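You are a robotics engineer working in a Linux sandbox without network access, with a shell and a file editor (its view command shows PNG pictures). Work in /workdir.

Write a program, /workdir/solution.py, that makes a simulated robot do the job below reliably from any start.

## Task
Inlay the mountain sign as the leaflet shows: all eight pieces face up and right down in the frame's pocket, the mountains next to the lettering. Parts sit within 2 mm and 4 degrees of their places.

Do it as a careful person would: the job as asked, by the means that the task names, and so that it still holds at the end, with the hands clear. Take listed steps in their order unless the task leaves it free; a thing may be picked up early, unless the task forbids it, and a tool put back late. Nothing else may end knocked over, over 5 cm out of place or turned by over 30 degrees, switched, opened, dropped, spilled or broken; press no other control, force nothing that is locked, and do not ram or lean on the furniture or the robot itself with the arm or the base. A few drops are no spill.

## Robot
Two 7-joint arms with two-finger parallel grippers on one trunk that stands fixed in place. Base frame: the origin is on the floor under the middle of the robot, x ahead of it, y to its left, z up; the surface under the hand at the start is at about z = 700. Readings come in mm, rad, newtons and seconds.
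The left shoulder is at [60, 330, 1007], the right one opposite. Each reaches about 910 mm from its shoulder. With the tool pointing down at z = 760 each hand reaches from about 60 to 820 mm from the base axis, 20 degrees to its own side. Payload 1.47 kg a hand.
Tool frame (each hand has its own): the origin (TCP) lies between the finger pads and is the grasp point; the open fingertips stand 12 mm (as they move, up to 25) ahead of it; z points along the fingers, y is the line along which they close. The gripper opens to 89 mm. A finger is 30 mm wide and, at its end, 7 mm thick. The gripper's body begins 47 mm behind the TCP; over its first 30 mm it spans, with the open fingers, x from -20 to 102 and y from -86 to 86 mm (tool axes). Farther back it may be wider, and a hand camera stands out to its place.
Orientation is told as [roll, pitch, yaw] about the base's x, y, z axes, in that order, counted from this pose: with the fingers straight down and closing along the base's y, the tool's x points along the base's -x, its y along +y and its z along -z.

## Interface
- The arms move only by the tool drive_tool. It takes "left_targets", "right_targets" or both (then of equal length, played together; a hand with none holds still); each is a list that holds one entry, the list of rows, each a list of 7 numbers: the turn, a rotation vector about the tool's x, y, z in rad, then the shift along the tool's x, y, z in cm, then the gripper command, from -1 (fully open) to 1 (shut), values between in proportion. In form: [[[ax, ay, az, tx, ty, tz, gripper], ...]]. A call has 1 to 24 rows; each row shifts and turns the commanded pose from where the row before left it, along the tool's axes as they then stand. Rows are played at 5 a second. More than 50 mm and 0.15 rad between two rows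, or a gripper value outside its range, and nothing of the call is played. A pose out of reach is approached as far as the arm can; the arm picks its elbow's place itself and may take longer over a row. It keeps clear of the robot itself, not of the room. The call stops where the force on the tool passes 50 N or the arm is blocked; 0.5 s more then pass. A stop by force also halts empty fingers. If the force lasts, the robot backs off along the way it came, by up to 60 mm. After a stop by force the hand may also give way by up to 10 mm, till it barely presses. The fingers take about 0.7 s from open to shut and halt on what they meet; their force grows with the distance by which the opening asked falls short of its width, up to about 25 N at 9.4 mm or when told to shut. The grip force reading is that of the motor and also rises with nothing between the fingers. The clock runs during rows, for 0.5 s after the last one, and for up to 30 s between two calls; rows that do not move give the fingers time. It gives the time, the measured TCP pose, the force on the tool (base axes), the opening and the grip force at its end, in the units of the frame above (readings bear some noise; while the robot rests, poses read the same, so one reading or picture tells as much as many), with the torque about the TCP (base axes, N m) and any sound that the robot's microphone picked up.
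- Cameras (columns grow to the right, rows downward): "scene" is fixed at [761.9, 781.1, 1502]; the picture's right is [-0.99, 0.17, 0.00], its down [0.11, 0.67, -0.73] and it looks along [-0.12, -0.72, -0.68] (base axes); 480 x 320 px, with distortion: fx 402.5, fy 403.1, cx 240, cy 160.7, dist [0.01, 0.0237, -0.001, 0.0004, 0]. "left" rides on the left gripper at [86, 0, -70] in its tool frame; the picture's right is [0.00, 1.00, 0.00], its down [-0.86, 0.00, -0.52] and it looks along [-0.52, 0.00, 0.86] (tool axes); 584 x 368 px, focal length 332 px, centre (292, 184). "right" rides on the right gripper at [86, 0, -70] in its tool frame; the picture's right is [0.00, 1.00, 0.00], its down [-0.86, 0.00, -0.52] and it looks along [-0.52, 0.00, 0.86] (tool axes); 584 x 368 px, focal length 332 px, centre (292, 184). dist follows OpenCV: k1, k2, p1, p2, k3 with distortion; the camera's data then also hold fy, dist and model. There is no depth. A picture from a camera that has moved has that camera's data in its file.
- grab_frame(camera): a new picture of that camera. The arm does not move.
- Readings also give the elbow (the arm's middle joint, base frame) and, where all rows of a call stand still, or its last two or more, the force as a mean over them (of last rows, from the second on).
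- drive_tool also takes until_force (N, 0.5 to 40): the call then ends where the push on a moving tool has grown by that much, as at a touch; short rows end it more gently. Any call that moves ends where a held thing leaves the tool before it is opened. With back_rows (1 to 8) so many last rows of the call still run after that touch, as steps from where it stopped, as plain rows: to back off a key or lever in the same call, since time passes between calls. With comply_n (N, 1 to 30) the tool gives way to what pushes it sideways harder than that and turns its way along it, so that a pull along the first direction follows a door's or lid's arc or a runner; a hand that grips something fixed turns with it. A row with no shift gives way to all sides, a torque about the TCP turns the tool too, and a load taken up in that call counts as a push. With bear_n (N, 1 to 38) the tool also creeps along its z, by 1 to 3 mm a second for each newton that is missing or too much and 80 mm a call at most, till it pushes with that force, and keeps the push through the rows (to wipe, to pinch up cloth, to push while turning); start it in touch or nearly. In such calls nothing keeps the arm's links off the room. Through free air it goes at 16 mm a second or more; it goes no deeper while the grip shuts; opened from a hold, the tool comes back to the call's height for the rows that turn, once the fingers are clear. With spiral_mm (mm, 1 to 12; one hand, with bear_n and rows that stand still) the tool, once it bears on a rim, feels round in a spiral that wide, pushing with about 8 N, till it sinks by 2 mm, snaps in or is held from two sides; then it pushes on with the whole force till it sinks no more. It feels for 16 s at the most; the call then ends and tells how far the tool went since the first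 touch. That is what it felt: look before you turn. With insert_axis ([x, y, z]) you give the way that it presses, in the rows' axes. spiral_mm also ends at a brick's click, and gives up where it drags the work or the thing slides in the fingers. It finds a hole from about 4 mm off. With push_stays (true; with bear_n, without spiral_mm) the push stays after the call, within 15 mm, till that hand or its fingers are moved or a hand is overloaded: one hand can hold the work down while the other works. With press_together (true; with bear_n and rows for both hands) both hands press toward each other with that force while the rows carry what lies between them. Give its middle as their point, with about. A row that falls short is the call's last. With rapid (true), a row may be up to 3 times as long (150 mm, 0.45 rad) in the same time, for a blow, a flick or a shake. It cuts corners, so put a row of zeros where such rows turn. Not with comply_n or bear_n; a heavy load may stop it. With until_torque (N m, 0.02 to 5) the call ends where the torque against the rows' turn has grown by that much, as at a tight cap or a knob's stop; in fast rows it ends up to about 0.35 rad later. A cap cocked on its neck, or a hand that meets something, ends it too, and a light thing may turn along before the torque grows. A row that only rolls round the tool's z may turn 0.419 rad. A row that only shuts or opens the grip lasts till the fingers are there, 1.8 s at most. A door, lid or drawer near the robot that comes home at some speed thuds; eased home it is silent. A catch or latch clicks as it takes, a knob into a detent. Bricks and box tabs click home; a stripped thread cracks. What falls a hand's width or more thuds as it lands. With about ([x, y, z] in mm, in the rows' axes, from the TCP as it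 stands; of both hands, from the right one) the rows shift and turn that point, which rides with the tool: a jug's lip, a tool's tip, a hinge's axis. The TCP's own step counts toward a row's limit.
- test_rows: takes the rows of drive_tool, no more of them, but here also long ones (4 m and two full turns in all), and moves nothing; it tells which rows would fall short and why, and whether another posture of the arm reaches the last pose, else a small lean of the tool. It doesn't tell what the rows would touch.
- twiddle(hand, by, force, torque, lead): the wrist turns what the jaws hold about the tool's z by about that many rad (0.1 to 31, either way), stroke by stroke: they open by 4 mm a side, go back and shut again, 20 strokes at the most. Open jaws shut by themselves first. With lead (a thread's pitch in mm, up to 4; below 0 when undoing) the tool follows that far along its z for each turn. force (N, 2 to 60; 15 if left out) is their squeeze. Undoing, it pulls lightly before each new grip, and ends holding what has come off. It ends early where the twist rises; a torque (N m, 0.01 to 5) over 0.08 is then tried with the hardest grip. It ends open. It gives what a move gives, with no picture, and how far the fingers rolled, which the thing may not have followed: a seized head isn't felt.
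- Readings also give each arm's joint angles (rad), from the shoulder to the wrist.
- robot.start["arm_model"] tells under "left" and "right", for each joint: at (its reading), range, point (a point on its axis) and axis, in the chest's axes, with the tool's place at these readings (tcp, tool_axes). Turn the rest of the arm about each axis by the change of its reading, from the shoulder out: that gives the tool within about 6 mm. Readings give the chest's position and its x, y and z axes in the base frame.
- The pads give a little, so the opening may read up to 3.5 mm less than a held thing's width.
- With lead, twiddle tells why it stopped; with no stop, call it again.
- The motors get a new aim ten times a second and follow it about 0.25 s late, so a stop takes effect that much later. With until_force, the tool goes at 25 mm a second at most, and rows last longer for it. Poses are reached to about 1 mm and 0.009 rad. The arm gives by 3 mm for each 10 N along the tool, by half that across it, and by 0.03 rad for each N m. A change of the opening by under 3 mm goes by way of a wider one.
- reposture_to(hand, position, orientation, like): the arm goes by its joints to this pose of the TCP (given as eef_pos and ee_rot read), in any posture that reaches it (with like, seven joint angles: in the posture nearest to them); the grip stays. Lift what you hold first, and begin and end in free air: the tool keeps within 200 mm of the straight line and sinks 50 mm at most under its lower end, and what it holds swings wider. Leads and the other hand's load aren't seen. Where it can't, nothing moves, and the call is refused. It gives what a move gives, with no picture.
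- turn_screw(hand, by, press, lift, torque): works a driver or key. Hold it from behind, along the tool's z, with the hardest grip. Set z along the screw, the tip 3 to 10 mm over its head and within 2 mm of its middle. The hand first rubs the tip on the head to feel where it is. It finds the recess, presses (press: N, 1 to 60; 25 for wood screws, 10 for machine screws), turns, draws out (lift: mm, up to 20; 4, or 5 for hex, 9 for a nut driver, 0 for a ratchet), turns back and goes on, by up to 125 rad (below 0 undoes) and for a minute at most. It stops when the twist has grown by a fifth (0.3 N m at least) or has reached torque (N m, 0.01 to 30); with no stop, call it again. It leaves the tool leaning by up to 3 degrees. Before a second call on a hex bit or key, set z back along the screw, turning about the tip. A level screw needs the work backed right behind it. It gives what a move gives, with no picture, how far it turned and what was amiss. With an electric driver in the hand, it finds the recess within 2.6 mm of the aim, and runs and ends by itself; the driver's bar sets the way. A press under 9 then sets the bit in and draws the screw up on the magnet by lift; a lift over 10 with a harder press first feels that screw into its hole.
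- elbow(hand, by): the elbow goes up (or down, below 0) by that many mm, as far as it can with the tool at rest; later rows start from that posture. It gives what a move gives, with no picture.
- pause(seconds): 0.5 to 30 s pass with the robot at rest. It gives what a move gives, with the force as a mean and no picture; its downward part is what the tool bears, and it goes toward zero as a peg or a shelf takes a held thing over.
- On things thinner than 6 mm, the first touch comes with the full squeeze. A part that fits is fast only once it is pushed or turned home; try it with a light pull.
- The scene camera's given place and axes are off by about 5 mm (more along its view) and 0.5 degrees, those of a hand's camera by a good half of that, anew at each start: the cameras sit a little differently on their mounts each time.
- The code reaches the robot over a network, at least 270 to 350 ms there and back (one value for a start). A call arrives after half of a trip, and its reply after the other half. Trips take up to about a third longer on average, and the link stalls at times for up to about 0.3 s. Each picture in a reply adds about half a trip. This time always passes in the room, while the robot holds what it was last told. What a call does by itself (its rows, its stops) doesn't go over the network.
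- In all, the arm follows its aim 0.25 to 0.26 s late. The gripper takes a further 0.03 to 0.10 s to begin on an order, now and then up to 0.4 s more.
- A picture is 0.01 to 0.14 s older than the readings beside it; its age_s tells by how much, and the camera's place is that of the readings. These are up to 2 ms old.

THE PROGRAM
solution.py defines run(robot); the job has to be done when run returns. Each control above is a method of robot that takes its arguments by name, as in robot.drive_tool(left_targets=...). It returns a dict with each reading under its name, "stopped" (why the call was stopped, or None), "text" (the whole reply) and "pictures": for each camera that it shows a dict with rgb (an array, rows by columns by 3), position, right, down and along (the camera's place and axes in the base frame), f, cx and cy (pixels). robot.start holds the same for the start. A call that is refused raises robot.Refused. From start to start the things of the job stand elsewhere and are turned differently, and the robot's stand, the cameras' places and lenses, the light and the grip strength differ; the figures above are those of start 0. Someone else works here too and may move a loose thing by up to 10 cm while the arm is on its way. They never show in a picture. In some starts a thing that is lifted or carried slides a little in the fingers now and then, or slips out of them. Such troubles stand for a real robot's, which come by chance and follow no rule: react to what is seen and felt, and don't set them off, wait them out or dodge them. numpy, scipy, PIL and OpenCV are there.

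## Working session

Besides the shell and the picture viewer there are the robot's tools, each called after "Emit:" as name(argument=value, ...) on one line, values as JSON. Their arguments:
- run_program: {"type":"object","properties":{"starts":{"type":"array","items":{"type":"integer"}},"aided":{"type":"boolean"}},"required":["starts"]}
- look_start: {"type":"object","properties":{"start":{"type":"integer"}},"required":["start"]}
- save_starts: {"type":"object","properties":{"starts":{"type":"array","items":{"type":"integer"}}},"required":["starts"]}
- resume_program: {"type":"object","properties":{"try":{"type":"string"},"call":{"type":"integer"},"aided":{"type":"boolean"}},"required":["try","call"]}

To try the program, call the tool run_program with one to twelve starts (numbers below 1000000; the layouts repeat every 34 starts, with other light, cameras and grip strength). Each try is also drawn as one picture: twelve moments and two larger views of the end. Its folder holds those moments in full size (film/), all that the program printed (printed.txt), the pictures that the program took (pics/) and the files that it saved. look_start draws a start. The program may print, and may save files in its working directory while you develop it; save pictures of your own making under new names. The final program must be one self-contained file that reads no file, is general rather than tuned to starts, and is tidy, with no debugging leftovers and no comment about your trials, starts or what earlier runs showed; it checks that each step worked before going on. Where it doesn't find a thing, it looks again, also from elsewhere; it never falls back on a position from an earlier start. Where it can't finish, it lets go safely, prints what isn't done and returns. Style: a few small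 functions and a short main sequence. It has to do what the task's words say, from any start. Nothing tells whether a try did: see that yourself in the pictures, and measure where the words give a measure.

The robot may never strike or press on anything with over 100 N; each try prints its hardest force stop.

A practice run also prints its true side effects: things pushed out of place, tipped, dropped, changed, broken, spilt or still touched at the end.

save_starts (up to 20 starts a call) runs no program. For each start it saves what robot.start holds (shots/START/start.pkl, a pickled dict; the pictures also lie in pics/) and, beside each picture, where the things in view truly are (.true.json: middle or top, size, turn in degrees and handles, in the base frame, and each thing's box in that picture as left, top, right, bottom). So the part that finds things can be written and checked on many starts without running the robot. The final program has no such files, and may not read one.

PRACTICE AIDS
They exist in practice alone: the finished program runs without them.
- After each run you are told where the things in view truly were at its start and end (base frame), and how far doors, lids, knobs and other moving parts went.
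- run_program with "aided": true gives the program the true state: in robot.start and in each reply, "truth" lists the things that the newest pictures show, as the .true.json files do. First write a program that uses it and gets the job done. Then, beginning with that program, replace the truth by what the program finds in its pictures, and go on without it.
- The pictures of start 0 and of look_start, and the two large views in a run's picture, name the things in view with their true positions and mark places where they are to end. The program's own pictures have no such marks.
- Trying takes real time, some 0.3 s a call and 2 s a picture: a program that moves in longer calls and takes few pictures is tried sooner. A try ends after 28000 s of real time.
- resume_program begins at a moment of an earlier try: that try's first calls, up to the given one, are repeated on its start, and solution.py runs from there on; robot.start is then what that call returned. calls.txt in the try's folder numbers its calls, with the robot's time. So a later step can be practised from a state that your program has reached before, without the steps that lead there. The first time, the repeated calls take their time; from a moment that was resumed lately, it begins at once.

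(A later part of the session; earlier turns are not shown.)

```bash
cd /workdir && grep -v "PLAN" runs/012_start0/printed.txt | cut -c1-220
```

```text
[2 0s] frame [0.93 0.00 0.00 0.82 0.40 0.00] <591.8 -121.3 699.8 yaw -120.3 tilt 0.0,0.0>
[3 4s]   at left <309.8 346.5 1039.7 az 29.8 z -0.00,0.00> stretch 329 roll 2.69/2.32
[7 11s]   at right <592.4 -20.2 1029.8 az -0.1 z 0.68,0.00> stretch 455 roll -1.99/-1.79
[16 21s]   at right <391.6 -20.5 1030.4 az -60.0 z 0.34,-0.59> stretch 506 roll -0.94/-1.32
[25 31s]   at right <491.8 178.8 1030.2 az -90.0 z 0.00,0.29> stretch 593 roll -0.83/-1.10
[34 43s]   at right <491.0 -220.2 1028.9 az 120.1 z -0.34,0.59> stretch 504 roll 0.90/0.65
[43 53s]   at right <393.0 -421.9 1030.7 az 60.1 z 0.34,0.59> stretch 352 roll 1.18/0.88
[52 63s]   at right <491.7 -320.5 1030.3 az 60.0 z -0.15,-0.26> stretch 484 roll 2.28/1.40
[61 72s]   at right <592.1 -120.4 1029.8 az 59.9 z 0.05,0.08> stretch 545 roll 2.43/1.83
[68 78s] frame [0.75 0.00 0.00 0.00 0.00 0.00 0.85 0.00 0.00 0.00 0.00 0.00 0.88 0.00 0.00 0.52 0.00 0.00 0.00 0.00] <587.5 -117.1 698.9 yaw -120.7 tilt -0.0,0.0>
[70 96s]   at right <596.7 -119.7 859.7 az 165.1 z 0.20,-0.05> stretch 470 roll 0.81/-0.05
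[73 101s]   at right <587.6 -174.9 848.1 az 90.4 z -0.01,0.14> stretch 474 roll 1.68/1.06
[76 104s]   at right <586.0 -118.5 883.0 az 60.1 z -0.14,-0.25> stretch 567 roll 2.60/1.92
[77 104s] mount 0.95 <588.1 -118.7 700.0 yaw -120.7 tilt 0.0,-0.0>
[78 108s]   at right <533.0 -86.5 766.5 az 103.8 z -0.00,-0.01> stretch 457 roll 1.82/1.04
[79 112s] touched -0.75 [-0.40 0.10 0.20] stopped in row 15 (right hand): the force on the tool changed by as mu
[80 114s] calibrated right 0.93 <-0.8 0.0 -0.4 yaw 0.0 tilt 0.1,0.1> <588.2 -118.7 699.2 yaw -120.7 tilt 0.0,-0.0>
[80 114s] found brown mountain piece 3 0.91 <420.4 -25.9 699.2 yaw -149.6 tilt 0.0,-0.0>
[80 114s] found blue sky piece 2 0.91 <652.0 174.8 699.2 yaw -112.1 tilt -0.0,0.0>
[80 114s] found blue sky piece 4 0.90 <491.9 11.6 699.2 yaw -143.2 tilt -0.0,-0.0>
[80 114s] found blue sky piece 3 0.89 <657.5 34.6 699.2 yaw -126.1 tilt -0.0,-0.0>
[80 114s] found blue sky piece 1 0.88 <377.9 -93.1 699.2 yaw -104.7 tilt -0.0,-0.0>
[80 114s] found red mountain piece 2 0.86 <581.3 119.6 699.2 yaw -135.6 tilt -0.0,0.0>
[80 114s] found red mountain piece 4 0.83 <778.1 -65.9 699.2 yaw -136.5 tilt -0.0,-0.0>
[80 114s] found brown mountain piece 1 0.77 <491.1 -258.8 699.2 yaw 119.0 tilt 0.0,0.0>
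[82 133s]   at right <494.5 -259.5 804.4 az -151.0 z 0.12,0.07> stretch 335 roll -0.46/-1.27
[83 133s]   track brown mountain piece 1 [0.98] <0.3 -0.6 0.0 yaw 0.4 tilt -0.0,-0.0>
[86 141s] gripped 39.60 39.70 <-0.1 0.2 0.4 yaw -0.0 tilt -0.1,0.2>
[87 143s]   at right <493.7 -259.0 808.6 az -150.5 z 0.12,0.07> stretch 334 roll -0.45/-1.27
[88 143s]   track brown mountain piece 1 [0.62 0.86] <-0.4 -1.6 0.1 yaw 0.7 tilt -2.6,0.7>
[89 149s]   at right <600.5 -55.5 808.2 az -31.7 z -0.15,0.04> stretch 562 roll -2.21/-2.69
[90 149s]   track brown mountain piece 1 [0.89] <-0.1 0.0 0.0 yaw 0.0 tilt 0.0,0.3>
[90 149s]   track frame [0.84] <0.3 0.1 0.0 yaw -0.1 tilt 0.0,-0.0>
[93 154s]   track brown mountain piece 1 [0.89] <0.1 0.2 -0.0 yaw 0.0 tilt 0.0,0.3>
[93 154s]   track frame [0.77 0.77] <0.4 0.1 0.0 yaw 0.0 tilt 0.0,0.0>
[94 155s] aimed <2.1 1.2 1.8 yaw 0.0 tilt -0.0,-0.1> 4.64 [0.90 -0.10 -1.10] False
[95 157s] entered <2.5 1.2 -2.3 yaw 0.0 tilt -0.0,-0.1> 0.54 [-0.10 -0.40 -0.70] False
[96 159s] rested <-1.4 0.1 -2.1 yaw 0.0 tilt -0.0,-0.0> 0.76 [0.50 -0.50 0.30] False
[100 168s] touched -0.06 [0.40 -0.30 0.40] stopped in row 12 (right hand): the force on the tool changed by as mu
[104 179s]   at right <579.6 118.4 802.8 az 134.7 z 0.00,-0.00> stretch 612 roll 1.51/1.08
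[105 179s]   track red mountain piece 2 [0.94] <-0.1 -0.5 0.0 yaw -0.2 tilt 0.0,-0.0>
[107 186s] gripped 39.60 39.70 <-0.0 0.5 0.0 yaw 0.3 tilt -0.0,0.1>
[108 188s]   at right <580.6 118.9 806.4 az 134.4 z -0.00,0.01> stretch 613 roll 1.50/1.09
[109 188s]   track red mountain piece 2 [0.92] <0.1 0.7 -0.0 yaw -0.0 tilt -0.0,-0.4>
[110 192s]   at right <585.3 -98.5 808.3 az 148.6 z 0.01,-0.01> stretch 499 roll 0.98/0.31
[111 192s]   track red mountain piece 2 [0.94] <0.1 -0.1 -0.1 yaw -0.0 tilt -0.0,-0.2>
[111 192s]   track frame [0.99] <-0.6 -0.3 0.1 yaw 0.1 tilt 0.0,0.0>
[114 197s]   track red mountain piece 2 [0.85] <-0.2 0.0 -0.0 yaw 0.0 tilt -0.0,-0.2>
[114 197s]   track frame [0.98] <-0.3 -0.1 0.0 yaw -0.0 tilt -0.0,0.0>
[115 199s] aimed <-0.1 1.5 1.8 yaw 0.1 tilt -0.2,-0.3> 5.33 [-1.10 -0.30 1.10] False
[116 202s] entered <0.1 1.2 -2.9 yaw 0.1 tilt -0.2,-0.3> 0.63 [-0.20 -0.20 0.10] False
[117 204s] rested <-0.6 0.3 -2.4 yaw 0.2 tilt -0.2,0.1> 1.05 [2.20 -0.90 -0.80] False
[120 210s]   at right <588.1 -94.0 777.5 az -165.6 z 0.00,0.00> stretch 502 roll 0.17/-0.48
[121 213s] touched -0.09 [-0.20 -0.30 1.10] stopped in row 12 (right hand): the force on the tool changed by as mu
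[124 220s]   at right <422.4 -24.8 803.8 az -59.8 z -0.00,-0.00> stretch 401 roll -1.40/-2.06
[125 220s]   track brown mountain piece 3 [0.89] <-0.4 0.7 0.0 yaw 0.3 tilt -0.0,0.0>
[128 228s] gripped 39.60 39.70 <0.0 -0.4 -0.0 yaw 0.0 tilt 0.1,0.2>
[129 231s]   at right <422.1 -26.8 807.6 az -59.3 z 0.00,0.01> stretch 398 roll -1.42/-2.08
[130 231s]   track brown mountain piece 3 [0.87] <0.7 -0.3 -0.0 yaw 0.0 tilt 0.0,0.0>
[131 234s]   at right <565.3 -130.8 805.8 az -30.8 z 0.00,-0.01> stretch 470 roll -2.22/-2.79
[132 234s]   track brown mountain piece 3 [0.91] <0.4 0.1 -0.0 yaw 0.0 tilt 0.0,0.1>
[132 234s]   track frame [0.98] <0.1 0.2 0.1 yaw -0.0 tilt -0.0,-0.0>
[136 240s]   track brown mountain piece 3 [0.84] <-0.1 -0.1 0.0 yaw 0.0 tilt 0.0,-0.1>
[136 240s]   track frame [0.83] <0.2 0.3 0.0 yaw -0.0 tilt 0.0,-0.0>
[138 244s] aimed <-0.6 1.8 1.4 yaw 0.1 tilt 0.0,0.2> 4.96 [0.40 0.50 -0.40] False
[139 246s] entered <-0.7 1.7 -3.3 yaw 0.1 tilt 0.0,0.2> 0.26 [-0.30 -1.00 -1.00] False
[140 248s] rested <-0.8 -0.4 -3.2 yaw 0.1 tilt 0.0,0.3> 0.33 [0.20 -0.40 -0.20] False
[144 256s] touched -0.19 [-1.20 0.50 0.10] stopped in row 12 (right hand): the force on the tool changed by as mu
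[148 270s]   at right <775.8 -77.8 789.7 az 43.7 z 0.31,0.30> stretch 596 roll 2.43/2.06
[149 270s]   track red mountain piece 4 [0.74 0.74] <-0.7 -1.0 -0.0 yaw -0.8 tilt 0.0,-0.0>
[152 278s] gripped 65.80 65.51 <-0.1 -0.7 0.1 yaw 0.2 tilt -0.0,0.1>
[153 281s]   at right <775.3 -77.8 793.2 az 42.5 z 0.31,0.29> stretch 595 roll 2.47/2.09
[154 281s]   track red mountain piece 4 [0.62 0.74] <-0.7 0.4 0.5 yaw 0.1 tilt -0.6,-0.5>
[155 285s]   at right <558.1 89.0 788.8 az 59.5 z 0.22,0.35> stretch 489 roll 2.45/1.91
[156 285s]   track red mountain piece 4 [0.77 0.79] <-0.1 0.0 0.0 yaw -0.0 tilt 0.1,0.2>
[158 293s] laid <-0.1 0.5 -0.1 yaw 0.1 tilt -0.0,-0.1>
[163 307s]   at right <549.2 104.6 802.9 az -31.0 z -0.00,0.00> stretch 580 roll -1.88/-2.20
[164 307s]   track red mountain piece 4 [0.90] <1.6 0.2 0.0 yaw 0.5 tilt 0.0,0.0>
[167 314s] gripped 39.90 39.70 <-0.1 0.1 -0.2 yaw 0.2 tilt -0.1,-0.1>
[168 317s]   at right <548.0 102.2 807.8 az -30.0 z -0.00,-0.00> stretch 579 roll -1.89/-2.22
[169 317s]   track red mountain piece 4 [0.98] <0.3 0.3 0.0 yaw 0.0 tilt -0.0,0.5>
[170 321s]   at right <533.4 -159.2 805.9 az -31.3 z -0.01,0.00> stretch 431 roll -2.26/-2.66
[171 321s]   track red mountain piece 4 [0.81] <-0.0 0.2 -0.0 yaw -0.0 tilt -0.0,0.3>
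[171 321s]   track frame [0.90] <-0.3 -0.2 -0.0 yaw 0.1 tilt 0.0,-0.0>
[174 326s]   track red mountain piece 4 [0.83] <-0.0 0.0 -0.0 yaw -0.0 tilt -0.0,0.0>
[174 326s]   track frame [0.72 0.76] <0.2 0.7 0.0 yaw -0.0 tilt -0.0,0.0>
[177 330s] aimed <-0.7 1.7 1.8 yaw 0.1 tilt -0.1,-0.2> 5.49 [0.10 -0.10 0.10] False
[178 333s] entered <-0.7 1.6 -3.2 yaw 0.1 tilt -0.1,-0.2> 0.49 [-0.30 0.10 -0.30] False
[179 334s] rested <-1.1 -0.6 -3.2 yaw 0.1 tilt -0.1,-0.2> 0.49 [-0.80 -0.70 -0.20] False
[183 343s] touched -0.30 [-0.90 0.20 0.20] stopped in row 12 (right hand): the force on the tool changed by as mu
[187 353s]   at right <392.0 -100.7 798.9 az 165.8 z -0.00,0.00> stretch 330 roll 0.85/0.14
[188 353s]   track blue sky piece 1 [0.96] <0.1 0.1 0.0 yaw -0.2 tilt 0.0,-0.0>
[191 361s] gripped 39.50 39.70 <0.7 0.3 -0.1 yaw 0.2 tilt 0.2,0.2>
[192 364s]   at right <391.9 -100.0 801.0 az 165.3 z 0.00,-0.00> stretch 331 roll 0.87/0.16
[193 364s]   track blue sky piece 1 [0.70 0.92] <-0.8 0.8 0.7 yaw -0.8 tilt -0.5,-2.0>
[194 368s]   at right <663.1 -92.3 801.6 az 149.9 z 0.03,-0.02> stretch 569 roll 0.93/0.43
[195 368s]   track blue sky piece 1 [0.88] <0.0 0.0 -0.0 yaw 0.0 tilt -0.0,0.0>
[195 368s]   track frame [0.88] <-0.2 -1.7 -0.0 yaw -0.1 tilt -0.0,-0.0>
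[199 374s]   track blue sky piece 1 [0.86] <0.0 0.0 -0.0 yaw -0.0 tilt 0.0,0.1>
[199 374s]   track frame [0.66 0.66] <0.1 -0.3 0.0 yaw 0.3 tilt 0.0,-0.0>
[203 380s] aimed <1.2 -0.4 1.0 yaw -0.2 tilt 0.3,-0.0> 4.11 [2.30 0.30 0.30] False
[204 382s] entered <1.1 -0.5 -3.1 yaw -0.0 tilt 0.2,-0.1> -0.06 [1.10 0.40 0.60] False
[205 383s] rested <-0.0 -0.9 -2.0 yaw 0.1 tilt 0.2,-0.1> 1.04 [0.30 0.90 -0.30] False
[209 392s] touched -0.28 [0.00 -0.40 0.40] stopped in row 13 (right hand): the force on the tool changed by as mu
[211 400s]   at right <310.0 -345.5 1041.5 az 170.1 z -0.00,-0.00> stretch 332 roll 0.11/-0.44
[214 408s]   at left <588.4 -127.4 861.5 az 90.0 z -0.00,-0.20> stretch 600 roll 0.99/1.04
[217 412s]   at left <537.6 -147.4 849.1 az 30.1 z 0.13,0.08> stretch 597 roll 1.71/1.74
[220 416s]   at left <587.6 -119.6 884.3 az 74.9 z -0.08,-0.29> stretch 600 roll 1.35/1.35
[221 416s] mount 0.99 <586.8 -118.2 699.5 yaw -119.8 tilt 0.0,0.0>
[221 416s] calibrated left 0.99 <0.9 -0.5 -1.0 yaw -0.0 tilt -0.1,0.1> <586.8 -118.2 699.5 yaw -119.8 tilt 0.0,0.0>
[223 420s]   at left <640.4 181.6 791.0 az 158.0 z 0.16,-0.07> stretch 481 roll 0.18/0.46
[224 420s]   track blue sky piece 2 [1.00] <-1.8 -0.2 0.0 yaw 0.5 tilt 0.0,-0.0>
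[229 430s] gripped 40.10 39.70 <0.0 -0.6 -0.2 yaw -0.2 tilt -0.2,-0.1>
[230 433s]   at left <642.1 182.9 794.9 az 158.4 z 0.16,-0.06> stretch 485 roll 0.16/0.44
[231 433s]   track blue sky piece 2 [0.74 0.82] <0.1 1.2 -0.1 yaw 0.0 tilt -0.0,-0.1>
[232 438s]   at left <366.6 -79.5 791.1 az 149.6 z 0.15,-0.09> stretch 397 roll -0.54/-0.27
[233 438s]   track blue sky piece 2 [0.63 0.92] <-0.0 -0.5 -0.4 yaw 0.4 tilt -1.5,-2.1>
[235 445s] laid <0.4 1.0 1.0 yaw -0.2 tilt -0.0,0.3>
[237 449s]   at left <366.2 -78.7 791.2 az 149.1 z 0.17,-0.14> stretch 385 roll -0.54/-0.26
[238 455s]   at left <308.2 345.8 1042.1 az -159.5 z -0.00,0.00> stretch 331 roll -0.30/-0.89
[240 461s]   at right <389.5 -95.2 798.1 az -30.4 z -0.01,-0.00> stretch 332 roll -2.00/-1.74
[241 461s]   track blue sky piece 2 [0.74 0.74] <-0.2 -0.2 0.0 yaw -0.0 tilt 0.0,0.0>
[244 468s] gripped 39.50 39.70 <0.4 -0.6 0.1 yaw -0.1 tilt 0.3,-0.0>
[245 471s]   at right <389.5 -95.0 801.8 az -30.9 z -0.00,-0.00> stretch 332 roll -1.99/-1.73
[246 471s]   track blue sky piece 2 [0.96] <1.1 -0.1 0.0 yaw 0.0 tilt 0.0,0.6>
[247 475s]   at right <644.0 -128.8 800.4 az -29.9 z -0.00,0.01> stretch 543 roll -2.30/-1.95
[248 475s]   track blue sky piece 2 [0.91] <0.0 -0.0 0.0 yaw 0.0 tilt 0.0,0.3>
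[248 475s]   track frame [1.00] <1.1 -0.3 0.0 yaw -0.3 tilt 0.0,-0.0>
[252 481s]   track blue sky piece 2 [0.68 0.45] <-0.0 -0.1 0.1 yaw 0.0 tilt 0.0,0.2>
[252 481s]   track frame [1.00] <-0.3 0.3 0.1 yaw -0.2 tilt 0.0,0.0>
[254 485s] aimed <0.7 -1.1 2.2 yaw 0.2 tilt -0.1,0.2> 5.29 [4.20 -1.50 0.20] False
[255 487s] entered <0.6 -1.2 -2.3 yaw 0.2 tilt -0.2,-0.0> 0.63 [2.20 -0.20 1.00] False
[256 489s] rested <0.0 -1.3 -3.1 yaw 0.3 tilt -0.2,-0.0> -0.17 [0.10 -2.50 1.00] False
[260 497s] touched -0.31 [0.50 0.30 1.50] stopped in row 13 (right hand): the force on the tool changed by as mu
[264 507s]   at right <660.8 30.0 797.7 az 144.1 z 0.00,0.00> stretch 625 roll 1.17/1.20
[265 507s]   track blue sky piece 3 [0.94] <0.6 0.0 -0.0 yaw 0.2 tilt 0.0,-0.0>
[267 513s] gripped 40.10 39.70 <-0.2 -0.2 -0.2 yaw 0.1 tilt -0.1,0.1>
[268 516s]   at right <661.0 29.8 801.3 az 144.1 z -0.01,0.00> stretch 627 roll 1.16/1.19
[269 516s]   track blue sky piece 3 [0.87] <-0.5 1.2 -0.1 yaw -0.0 tilt -0.0,-0.3>
[270 520s]   at right <613.1 -160.8 802.3 az 149.5 z 0.01,-0.01> stretch 503 roll 0.84/0.89
[271 520s]   track blue sky piece 3 [0.98] <0.0 -0.1 -0.0 yaw 0.0 tilt -0.0,-0.1>
[271 520s]   track frame [0.94] <0.1 -0.7 -0.1 yaw 0.2 tilt 0.0,-0.0>
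[274 525s]   track blue sky piece 3 [0.96] <-0.0 0.0 -0.0 yaw -0.0 tilt 0.0,0.0>
[274 525s]   track frame [0.88] <-0.2 -0.4 -0.0 yaw -0.1 tilt 0.0,-0.0>
[278 530s] aimed <0.3 -1.6 1.7 yaw -0.2 tilt 0.1,0.5> 5.25 [3.50 -0.60 0.30] False
[279 533s] entered <-0.5 -2.3 -2.6 yaw -0.2 tilt 0.1,0.4> 0.98 [3.20 -1.40 1.30] False
[280 534s] rested <-0.6 -2.0 -3.7 yaw -0.0 tilt 0.1,0.2> -0.07 [0.40 -0.20 1.20] False
[284 542s] touched -0.10 [-0.40 0.40 0.30] stopped in row 12 (right hand): the force on the tool changed by as mu
[287 548s]   at right <494.8 9.3 797.6 az 127.2 z 0.05,-0.06> stretch 477 roll 1.68/1.71
[288 548s]   track blue sky piece 4 [1.00] <-0.2 -0.0 0.0 yaw -0.3 tilt -0.0,-0.0>
[291 555s] gripped 39.40 39.70 <-0.3 -0.4 0.1 yaw 0.2 tilt 0.1,-0.1>
  STOP stopped in row 4 (right hand): the held thing left the tool; the commanded pose is now the measured one
[292 557s]   at right <497.3 6.2 750.0 az 126.3 z 0.04,-0.06> stretch 477 roll 1.70/1.72
Looking again: the blue sky piece 4 slipped out of the fingers.
[295 563s]   at right <584.0 -227.0 955.7 az 89.9 z -0.00,-0.00> stretch 498 roll 1.77/1.74
[296 563s] frame [0.74 0.45 0.00 0.00 0.00] <583.1 -118.4 699.5 yaw -120.2 tilt 0.0,0.0>
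[298 569s]   at right <512.1 9.9 898.3 az -179.9 z 0.20,0.01> stretch 468 roll 0.79/0.83
[301 574s]   at right <509.9 -67.9 879.2 az 104.9 z -0.04,0.14> stretch 452 roll 1.67/1.67
[304 577s]   at right <485.1 0.6 926.5 az 74.7 z -0.07,-0.29> stretch 553 roll 2.61/2.60
[305 577s] found blue sky piece 4 0.89 <498.6 17.2 699.5 yaw -146.0 tilt -0.0,-0.0>
[307 582s]   at right <502.6 15.1 799.1 az 124.2 z 0.03,-0.05> stretch 489 roll 1.72/1.76
[308 582s]   track blue sky piece 4 [1.00] <-0.2 0.3 0.0 yaw -0.5 tilt 0.0,-0.0>
[311 590s] gripped 40.10 39.70 <-0.3 0.0 0.0 yaw -0.1 tilt -0.0,0.1>
[312 592s]   at right <502.6 14.1 803.0 az 123.2 z 0.04,-0.06> stretch 488 roll 1.74/1.78
[313 592s]   track blue sky piece 4 [0.54 0.86] <-0.2 -1.8 -0.5 yaw 0.0 tilt -1.5,-1.7>
[314 596s]   at right <588.8 -193.4 802.5 az 150.2 z 0.08,-0.07> stretch 459 roll 0.91/0.93
[315 596s]   track blue sky piece 4 [0.89] <-0.1 0.0 0.0 yaw -0.0 tilt -0.0,0.0>
[315 596s]   track frame [1.00] <0.1 -0.2 -0.0 yaw -0.1 tilt 0.0,-0.0>
[319 602s]   track blue sky piece 4 [0.78 0.89] <-0.5 1.5 2.4 yaw 0.1 tilt 0.4,0.2>
[319 602s]   track frame [1.00] <-0.2 -0.3 -0.0 yaw -0.1 tilt -0.0,-0.0>
[322 607s] aimed <-0.6 -0.4 2.3 yaw -0.1 tilt 0.2,-0.2> 3.75 [1.40 -1.90 0.60] False
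[323 609s] entered <-0.9 -0.4 1.0 yaw -0.1 tilt 0.2,-0.4> 2.40 [1.00 -2.50 4.20] False
[325 611s]   track blue sky piece 4 [0.86] <-0.0 -0.2 -0.0 yaw -0.0 tilt 0.0,-0.3>
[325 611s]   track frame [0.89] <-0.2 0.1 -0.0 yaw -0.0 tilt -0.0,-0.0>
[328 615s]   track blue sky piece 4 [0.84] <-0.0 -0.0 0.0 yaw -0.0 tilt 0.0,-0.1>
[328 615s]   track frame [0.92] <0.0 -0.2 -0.0 yaw -0.1 tilt 0.0,-0.0>
[330 619s] aimed <-0.8 -0.2 2.1 yaw 0.1 tilt -0.1,0.3> 3.46 [0.50 -1.40 1.00] False
[331 621s] entered <-1.0 -0.2 1.2 yaw 0.1 tilt -0.2,0.0> 2.61 [2.10 -1.80 4.20] False
[333 623s]   track blue sky piece 4 [0.86] <-0.0 -0.2 -0.0 yaw -0.0 tilt 0.0,-0.3>
[333 623s]   track frame [0.92] <-0.0 0.1 -0.0 yaw 0.0 tilt -0.0,-0.0>
[336 627s]   track blue sky piece 4 [0.83] <-0.1 -0.1 0.0 yaw -0.0 tilt 0.0,-0.3>
[336 627s]   track frame [0.92] <-0.2 -0.0 -0.0 yaw -0.0 tilt 0.0,-0.0>
[337 630s] aimed <-0.5 -0.3 1.6 yaw -0.2 tilt 0.2,-0.2> 2.93 [0.40 -0.20 0.70] False
[338 632s] entered <-1.0 0.1 -0.1 yaw -0.2 tilt -0.0,-0.0> 1.20 [2.30 0.80 0.30] False
[340 634s]   track blue sky piece 4 [0.86] <0.1 -0.1 0.0 yaw -0.0 tilt 0.0,-0.2>
[340 634s]   track frame [0.97] <1.0 -0.2 -0.0 yaw -0.1 tilt -0.0,-0.0>
[343 638s]   track blue sky piece 4 [0.94] <-0.1 -0.0 0.0 yaw -0.0 tilt 0.0,-0.2>
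[343 638s]   track frame [0.89] <-0.0 -0.1 -0.0 yaw -0.1 tilt -0.0,0.0>
[344 640s] aimed <-0.5 -0.5 2.4 yaw -0.1 tilt -0.1,0.2> 3.59 [0.80 0.50 0.80] False
[345 642s] entered <-1.4 -0.0 1.3 yaw -0.0 tilt -0.2,0.1> 2.50 [-0.10 0.60 3.90] False
Looking again: the blue sky piece 4 does not go into its slot.
[348 651s]   at right <594.5 128.1 797.4 az 149.7 z 0.09,-0.07> stretch 624 roll 1.33/1.37
[349 651s]   track blue sky piece 4 [0.86] <0.1 -0.0 0.0 yaw -0.0 tilt 0.0,-0.1>
[351 658s] laid <-0.1 -0.2 2.4 yaw 0.1 tilt 0.0,-0.2>
[353 662s]   at right <595.4 127.9 799.2 az 149.7 z 0.09,-0.07> stretch 625 roll 1.32/1.36
[355 666s]   at right <631.7 -213.5 955.1 az 119.9 z 0.00,-0.00> stretch 543 roll 1.25/1.24
[356 666s] frame [0.78 0.00 0.00 0.00 0.00] <582.6 -119.4 699.5 yaw -120.6 tilt 0.0,0.0>
[358 671s]   at right <582.8 123.1 898.2 az 179.5 z 0.39,0.00> stretch 560 roll 1.02/1.07
[361 676s]   at right <613.4 47.0 880.0 az 105.3 z -0.04,0.14> stretch 595 roll 1.80/1.82
[364 680s]   at right <605.0 119.9 927.0 az 165.0 z 0.29,-0.08> stretch 610 roll 1.13/1.16
[365 680s] found blue sky piece 4 0.95 <591.7 125.0 699.5 yaw -120.0 tilt -0.0,-0.0>
[368 688s]   at right <596.4 125.6 798.3 az -30.4 z 0.06,-0.03> stretch 623 roll -1.86/-1.66
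[369 688s]   track blue sky piece 4 [0.75 0.75] <-0.1 0.4 0.0 yaw -0.0 tilt 0.0,0.0>
  STOP stopped in row 3 (right hand): the held thing left the tool; the commanded pose is now the measured one
[374 698s] gripped 0.20 39.70 <1.0 0.3 -0.4 yaw -0.2 tilt 0.3,0.1>
Looking again: the fingers missed the blue sky piece 4.
[378 706s]   at right <506.9 -40.4 955.5 az -45.0 z 0.00,-0.00> stretch 496 roll -1.78/-1.62
[379 706s] frame [0.82 0.00] <582.6 -119.1 699.5 yaw -120.6 tilt 0.0,-0.0>
[381 710s]   at right <590.0 111.6 898.5 az -105.2 z 0.10,0.38> stretch 552 roll -0.90/-0.62
[384 715s]   at right <522.4 167.0 879.2 az -30.2 z 0.13,-0.07> stretch 607 roll -1.69/-1.50
[387 719s]   at right <593.9 135.7 927.2 az -89.9 z 0.01,0.29> stretch 605 roll -1.02/-0.81
[388 719s] found blue sky piece 4 0.89 <610.3 155.8 699.5 yaw -122.5 tilt 0.0,0.0>
[389 725s]   at right <311.3 -347.1 1040.3 az -139.9 z -0.00,-0.00> stretch 331 roll -0.76/-0.92
Looking again: no way to get hold of the blue sky piece 4.
Giving up: too many tries.
Not done: the blue sky piece 4 is not inlaid.
```

View /workdir/runs/012_start0/film.png

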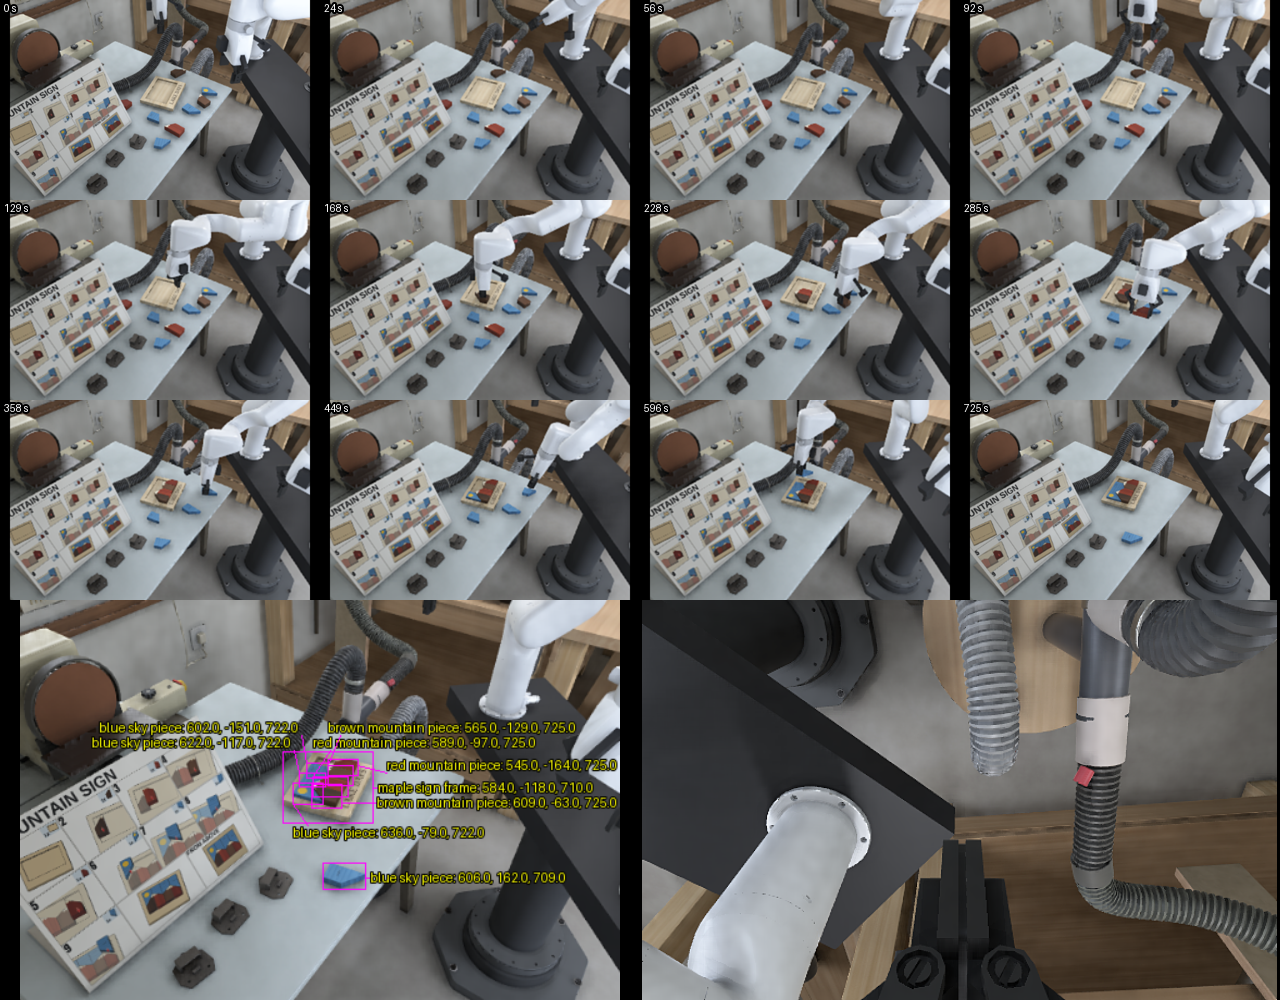

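```bash
cd /workdir && grep -v "  at \|found\|track frame" runs/012_start17/printed.txt | cut -c1-200 | head -120
```

```text
[2 0s] frame [0.48 0.00 0.00 0.95 0.00 0.00] <643.5 -107.7 701.4 yaw -133.1 tilt -0.0,0.0>
  test: right hand would fall short: row 1, 2, 3, 4 (row 1: joint 1 at its end (1 is at the shoulder); short by 4.0 mm and 0.0 rad; another posture of the arm reaches the last pose)
[68 85s] frame [0.86 0.00 0.00 0.85 0.00 0.00 0.96 0.00 0.00 0.75 0.00 0.00 0.00] <642.9 -116.3 701.9 yaw -133.2 tilt -0.0,-0.0>
[77 111s] mount 0.88 <645.6 -112.5 700.2 yaw -133.2 tilt 0.0,-0.0>
[79 118s] touched -0.88 [0.30 -0.80 0.70] stopped in row 15 (right hand): the force on the tool changed by as mu
[80 121s] calibrated right 0.89 <-2.0 1.3 4.1 yaw -0.1 tilt 0.3,0.0> <645.7 -112.5 699.3 yaw -133.1 tilt 0.0,-0.0>
[80 121s] PLAN brown mountain piece 1 right 0.00 39.70 57.70 <-2.6 -9.9 44.1 az 90.0 z 0.00,0.00> None
[84 145s]   track brown mountain piece 1 [0.89] <-0.5 0.5 0.0 yaw 0.3 tilt -0.0,0.0>
[87 152s] gripped 39.70 39.70 <0.1 0.4 0.2 yaw 0.1 tilt 0.2,0.0>
[89 155s]   track brown mountain piece 1 [0.64 0.89] <0.2 1.0 -0.1 yaw -0.8 tilt 1.0,1.5>
[91 159s]   track brown mountain piece 1 [0.89] <-0.0 -0.0 0.0 yaw -0.0 tilt -0.0,-0.0>
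[95 165s]   track brown mountain piece 1 [0.84] <-0.0 -0.2 0.1 yaw -0.0 tilt -0.0,-0.2>
[98 168s] aimed <1.2 1.2 2.5 yaw 0.2 tilt 0.2,-0.1> 5.86 [0.00 0.70 0.30] False
[99 171s] entered <1.7 1.5 -2.3 yaw 0.2 tilt 0.2,-0.1> 1.06 [0.80 -0.20 -1.10] False
[100 173s] rested <-0.6 -0.1 -3.0 yaw 0.2 tilt 0.3,-0.1> 0.36 [-0.40 -0.30 -0.90] False
[104 181s] touched -0.01 [0.90 0.20 0.50] stopped in row 12 (right hand): the force on the tool changed by as mu
[105 184s] PLAN red mountain piece 2 right 0.00 39.70 57.70 <1.5 0.0 44.1 az 90.0 z 0.00,0.00> None
  test: right hand would fall short: row 3, 4, 5, 6, 7, 8, 9 (row 3: joint 1 at its end (1 is at the shoulder); short by 4.0 mm and 0.0 rad; another posture of the arm reaches the last pose)
[106 184s] PLAN red mountain piece 2 right 0.00 39.70 57.70 <1.5 0.0 44.1 az -90.0 z 0.00,0.00> None
  test: right hand would fall short: row 3, 4, 5, 6, 7, 8, 9 (row 3: joint 1 at its end (1 is at the shoulder); short by 18.0 mm and 0.314 rad; another posture of the arm reaches the last pose)
[107 184s] PLAN red mountain piece 2 right 0.20 39.70 57.70 <1.5 0.1 45.1 az -90.0 z 0.00,-0.07> None
  test: right hand would fall short: row 3, 4, 5, 6, 7, 8, 9 (row 3: joint 1 at its end (1 is at the shoulder); short by 15.0 mm and 0.244 rad; another posture of the arm reaches the last pose)
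[108 184s] PLAN red mountain piece 2 right 0.20 39.70 57.70 <1.5 0.1 45.1 az 90.0 z -0.00,-0.07> None
  test: right hand would fall short: row 3, 4, 5, 6, 7, 8, 9 (row 3: joint 1 at its end (1 is at the shoulder); short by 14.0 mm and 0.017 rad; another posture of the arm reaches the last pose)
[109 184s] PLAN red mountain piece 2 right 0.51 39.70 57.70 <1.5 -0.9 46.0 az -90.0 z 0.00,-0.14> None
  test: right hand would fall short: row 3, 4, 5, 6, 7, 8, 9 (row 3: joint 1 at its end (1 is at the shoulder); short by 12.0 mm and 0.192 rad; another posture of the arm reaches the last pose)
[110 184s] PLAN red mountain piece 2 right 0.51 39.70 57.70 <1.5 -0.9 46.0 az 90.0 z -0.00,-0.14> None
  test: right hand would fall short: row 3, 4, 5, 6, 7, 8, 9 (row 3: joint 1 at its end (1 is at the shoulder); short by 10.0 mm and 0.017 rad; another posture of the arm reaches the last pose)
[121 206s] mount 0.96 <645.7 -110.9 699.4 yaw -133.1 tilt 0.0,-0.0>
[121 206s] calibrated left 0.96 <-1.1 1.0 -6.9 yaw -0.1 tilt 0.3,-0.0> <645.7 -110.9 699.4 yaw -133.1 tilt 0.0,-0.0>
[121 206s] PLAN red mountain piece 2 left 0.30 39.70 57.70 <1.5 0.0 36.6 az 90.0 z 0.00,0.00> <619.2 101.3 699.4 yaw -161.8 tilt 0.0,0.0>
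[125 215s]   track red mountain piece 2 [0.96] <-0.4 -0.6 0.0 yaw -0.5 tilt -0.0,0.0>
[128 223s] gripped 39.40 39.70 <0.4 0.2 -0.0 yaw 0.1 tilt -0.2,0.1>
[130 225s]   track red mountain piece 2 [0.87] <-1.2 0.1 -0.1 yaw -0.0 tilt 0.0,0.5>
[132 228s]   track red mountain piece 2 [0.87] <-0.1 0.2 -0.0 yaw 0.0 tilt -0.0,0.3>
[134 236s] laid <-0.6 1.0 0.6 yaw -0.0 tilt -0.2,0.0>
[137 245s] PLAN red mountain piece 2 right 0.40 39.70 57.70 <1.5 0.0 44.1 az 90.0 z 0.00,0.00> None
[140 251s]   track red mountain piece 2 [0.92] <1.9 2.4 0.0 yaw -0.1 tilt 0.0,0.0>
[143 259s] gripped 39.70 39.70 <-0.3 0.0 0.2 yaw 0.2 tilt 0.1,-0.2>
[145 261s]   track red mountain piece 2 [0.86] <0.3 -1.4 -0.0 yaw -0.0 tilt -0.0,0.7>
[147 265s]   track red mountain piece 2 [0.86] <0.1 0.0 0.0 yaw -0.0 tilt -0.0,0.1>
[150 270s]   track red mountain piece 2 [0.80] <0.0 -0.1 0.0 yaw -0.0 tilt -0.0,-0.1>
[153 274s] aimed <-1.1 1.6 1.8 yaw 0.0 tilt 0.1,-0.1> 4.95 [0.20 0.50 -0.90] False
[154 277s] entered <-1.1 1.7 -2.7 yaw 0.1 tilt 0.1,-0.1> 0.45 [-0.70 -1.20 0.80] False
[155 278s] rested <-0.2 -0.6 -2.0 yaw 0.0 tilt 0.1,-0.1> 1.15 [-0.50 0.40 -0.30] False
[159 286s] touched 0.05 [-0.30 0.60 1.00] stopped in row 12 (right hand): the force on the tool changed by as mu
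[160 289s] PLAN brown mountain piece 3 right 0.00 39.70 57.70 <-1.2 0.0 44.1 az 90.0 z 0.00,0.00> None
[163 292s]   track brown mountain piece 3 [0.91] <-0.1 0.4 0.0 yaw 0.1 tilt -0.0,0.0>
[166 299s] gripped 39.60 39.70 <-0.4 -0.3 -0.1 yaw 0.2 tilt -0.1,0.0>
[168 302s]   track brown mountain piece 3 [0.78 0.82] <0.3 -0.3 -0.0 yaw 0.0 tilt -0.0,0.4>
[170 306s]   track brown mountain piece 3 [0.85] <0.0 0.1 -0.0 yaw -0.0 tilt -0.0,0.2>
[173 310s]   track brown mountain piece 3 [0.83] <-0.3 -0.1 -0.0 yaw -0.0 tilt -0.0,-0.2>
[177 316s] aimed <-1.2 1.1 1.4 yaw -0.3 tilt 0.1,-0.0> 5.05 [0.10 -0.40 -0.10] False
[178 318s] entered <-0.7 1.5 -3.6 yaw -0.3 tilt 0.1,0.1> 0.08 [0.20 -0.40 -0.80] False
[179 320s] rested <-0.9 -0.5 -2.6 yaw -0.3 tilt 0.1,0.1> 1.08 [-0.20 -0.40 -0.40] False
[183 328s] touched 0.05 [0.00 -0.20 1.40] stopped in row 12 (right hand): the force on the tool changed by as mu
[184 330s] PLAN red mountain piece 4 right 3.35 48.70 60.70 <3.3 -10.8 36.1 az -42.0 z -0.53,0.47> <619.2 101.3 699.5 yaw -133.1 tilt 0.0,0.0>
[187 336s]   track red mountain piece 4 [0.78 0.78] <-0.2 1.2 -0.0 yaw 1.7 tilt 0.0,0.0>
[190 344s] gripped 48.70 48.70 <-0.0 0.1 0.4 yaw 0.2 tilt 0.1,0.1>
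[192 347s]   track red mountain piece 4 [0.76 0.96] <-1.0 0.3 1.2 yaw -0.7 tilt -0.8,0.8>
[194 351s]   track red mountain piece 4 [1.00] <0.0 0.0 -0.0 yaw 0.0 tilt 0.0,-0.0>
[196 358s] laid <-0.6 0.3 1.9 yaw -0.0 tilt -0.1,0.1>
[198 362s] PLAN red mountain piece 4 right 0.00 39.70 57.70 <2.5 -9.2 44.1 az 90.0 z 0.00,0.00> None
[201 368s]   track red mountain piece 4 [0.98] <1.8 -0.7 0.0 yaw -0.0 tilt 0.0,0.0>
[205 377s] gripped 39.50 39.70 <-0.1 0.2 -0.5 yaw 0.2 tilt 0.1,0.1>
[207 379s]   track red mountain piece 4 [0.80] <0.5 0.0 0.0 yaw 0.0 tilt -0.0,0.6>
[209 383s]   track red mountain piece 4 [0.84] <-0.0 0.1 0.0 yaw -0.0 tilt -0.0,0.3>
[213 389s]   track red mountain piece 4 [0.84] <0.1 -0.1 0.0 yaw -0.0 tilt -0.0,0.0>
[216 394s] aimed <-1.2 1.2 2.4 yaw 0.2 tilt 0.0,-0.2> 6.22 [-0.30 0.30 -0.70] False
[217 396s] entered <-1.1 1.5 -3.7 yaw 0.2 tilt -0.0,-0.2> 0.12 [-0.60 -0.50 -0.40] False
[218 398s] rested <-0.0 -0.8 -2.7 yaw 0.2 tilt 0.0,-0.2> 1.12 [0.00 -1.40 -0.90] False
[222 406s] touched -0.12 [-1.30 -0.50 0.30] stopped in row 12 (right hand): the force on the tool changed by as mu
[223 408s] PLAN blue sky piece 1 right 0.51 39.70 57.70 <2.7 15.4 38.1 az 90.0 z 0.00,0.00> None
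[226 411s]   track blue sky piece 1 [0.97] <-0.5 0.1 0.0 yaw -0.0 tilt -0.0,0.0>
[229 419s] gripped 39.50 39.70 <-0.1 -0.4 -0.5 yaw 0.1 tilt -0.0,-0.1>
[231 421s]   track blue sky piece 1 [0.82] <0.6 0.3 0.2 yaw -0.1 tilt 0.0,0.2>
[233 425s]   track blue sky piece 1 [0.87] <-0.0 -0.3 0.1 yaw -0.0 tilt -0.1,0.8>
[239 434s]   track blue sky piece 1 [0.68 0.65] <0.0 -0.0 0.1 yaw -0.1 tilt -0.0,0.2>
[241 437s] aimed <1.0 -0.6 2.4 yaw -0.0 tilt -0.1,0.0> 5.42 [2.40 2.50 -0.10] False
[242 440s] entered <1.5 -1.1 -1.8 yaw -0.3 tilt -0.1,0.4> 1.41 [3.10 1.70 1.60] False
[243 441s] rested <1.4 -0.3 -3.5 yaw -0.1 tilt 0.2,0.3> -0.32 [-0.60 3.00 0.50] False
[247 449s] touched -0.22 [-0.30 -0.10 0.60] stopped in row 11 (right hand): the force on the tool changed by as mu
[249 457s] PLAN blue sky piece 2 left 0.30 39.70 57.70 <-2.1 0.3 30.6 az -90.0 z 0.00,0.00> <475.2 -54.7 699.5 yaw -133.1 tilt 0.0,0.0>
[252 462s]   track blue sky piece 2 [0.83] <-0.6 -0.3 -0.0 yaw -0.1 tilt 0.0,-0.0>
[255 470s] gripped 39.50 39.70 <-0.2 -0.5 0.1 yaw -0.2 tilt 0.1,0.0>
[257 473s]   track blue sky piece 2 [0.62 0.92] <1.3 1.0 -1.2 yaw 0.1 tilt -0.5,-0.9>
[259 477s]   track blue sky piece 2 [0.85] <-0.8 -0.0 0.0 yaw -0.0 tilt 0.0,-0.2>
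[261 485s] laid <0.3 0.4 -0.9 yaw -0.1 tilt 0.2,0.1>
[264 493s] PLAN blue sky piece 2 right 0.40 39.70 57.70 <-2.1 11.3 38.1 az 90.0 z 0.00,0.00> None
[267 498s]   track blue sky piece 2 [0.84] <0.3 -0.1 0.0 yaw -0.2 tilt 0.0,0.0>
[270 505s] gripped 39.50 39.70 <-0.2 0.0 0.3 yaw -0.1 tilt 0.1,-0.2>
[272 508s]   track blue sky piece 2 [0.86] <0.6 -0.8 0.0 yaw 0.0 tilt 0.0,0.4>
[274 512s]   track blue sky piece 2 [0.92] <0.0 -0.1 0.0 yaw 0.0 tilt 0.0,0.4>
[280 520s]   track blue sky piece 2 [0.76 0.53] <-0.0 -0.1 0.1 yaw 0.0 tilt 0.0,0.3>
[281 523s] aimed <0.2 -1.1 1.6 yaw 0.0 tilt 0.2,0.1> 4.36 [0.10 0.20 -0.50] False
[282 525s] entered <-0.1 -0.9 -2.1 yaw -0.0 tilt 0.1,0.1> 0.66 [-0.30 -0.50 0.00] False
[283 526s] rested <-0.2 -0.3 -2.4 yaw 0.1 tilt 0.2,0.1> 0.35 [-0.80 0.90 -0.50] False
[287 534s] touched -0.34 [0.20 0.10 1.20] stopped in row 12 (right hand): the force on the tool changed by as mu
[289 541s] PLAN blue sky piece 3 left 1.17 39.70 57.70 <1.3 -4.3 32.9 az 90.0 z -0.00,0.42> <607.2 89.3 699.6 yaw -161.8 tilt 0.0,0.0>
[289 541s] PLAN blue sky piece 3 left 1.17 39.70 57.70 <1.3 -4.3 32.9 az -90.0 z -0.00,0.42> <607.2 89.3 699.6 yaw -161.8 tilt 0.0,0.0>
[289 541s] PLAN blue sky piece 3 left 1.21 39.70 57.70 <1.3 -3.7 32.9 az 90.0 z -0.00,0.34> <607.2 89.3 699.6 yaw -133.2 tilt 0.0,0.0>
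[289 541s] PLAN blue sky piece 3 left 1.21 39.70 57.70 <1.3 -3.7 32.9 az -90.0 z -0.00,0.34> <607.2 89.3 699.6 yaw -133.2 tilt 0.0,0.0>
[289 541s] PLAN blue sky piece 3 left 1.35 39.70 57.70 <1.3 -4.6 32.7 az 90.0 z -0.00,0.50> <607.2 89.3 699.6 yaw -133.2 tilt 0.0,0.0>
[289 541s] PLAN blue sky piece 3 left 1.35 39.70 57.70 <1.3 -4.6 32.7 az -90.0 z -0.00,0.50> <607.2 89.3 699.6 yaw -133.2 tilt 0.0,0.0>
[289 541s] PLAN blue sky piece 3 left 1.52 39.70 57.70 <1.3 -5.2 32.3 az 90.0 z -0.00,0.57> <607.2 89.3 699.6 yaw -133.2 tilt 0.0,0.0>
[289 541s] PLAN blue sky piece 3 left 1.52 39.70 57.70 <1.3 -5.2 32.3 az -90.0 z -0.00,0.57> <607.2 89.3 699.6 yaw -133.2 tilt 0.0,0.0>
[289 541s] PLAN blue sky piece 3 left 1.60 39.70 57.70 <1.3 -3.0 32.6 az 90.0 z -0.00,0.26> <607.2 89.3 699.6 yaw -133.2 tilt 0.0,0.0>
[289 541s] PLAN blue sky piece 3 left 1.60 39.70 57.70 <1.3 -3.0 32.6 az -90.0 z -0.00,0.26> <607.2 89.3 699.6 yaw -133.2 tilt 0.0,0.0>
[289 541s] PLAN blue sky piece 3 right 1.69 58.61 76.61 <-14.9 -4.6 30.0 az -0.0 z -0.57,0.00> <475.2 -54.7 699.6 yaw -133.2 tilt 0.0,0.0>
[292 550s]   track blue sky piece 3 [1.00] <0.5 -0.1 0.0 yaw 0.0 tilt -0.0,-0.0>
[297 559s] gripped 58.40 58.61 <0.5 0.5 -0.5 yaw 0.0 tilt 0.2,-0.1>
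[299 562s]   track blue sky piece 3 [0.71 0.98] <-1.8 0.5 1.3 yaw 0.5 tilt 1.1,4.1>
[301 567s]   track blue sky piece 3 [0.95] <-0.0 0.0 0.0 yaw 0.0 tilt -0.0,-0.0>
[303 575s] laid <-0.4 -0.2 2.4 yaw -0.1 tilt -0.0,0.1>
[305 579s] PLAN blue sky piece 3 right 0.00 39.70 57.70 <1.3 4.9 38.1 az -90.0 z 0.00,0.00> None
[308 583s]   track blue sky piece 3 [0.86] <1.9 0.2 0.0 yaw -1.7 tilt 0.0,-0.0>
[310 590s] gripped 39.70 39.70 <-0.6 -0.2 -0.5 yaw -0.2 tilt 0.1,-0.3>
[312 593s]   track blue sky piece 3 [0.68 0.90] <-0.7 -0.3 -0.9 yaw 0.3 tilt 0.6,-1.4>
Looking again: the right arm fell short.
Looking again: the right arm fell short.
```

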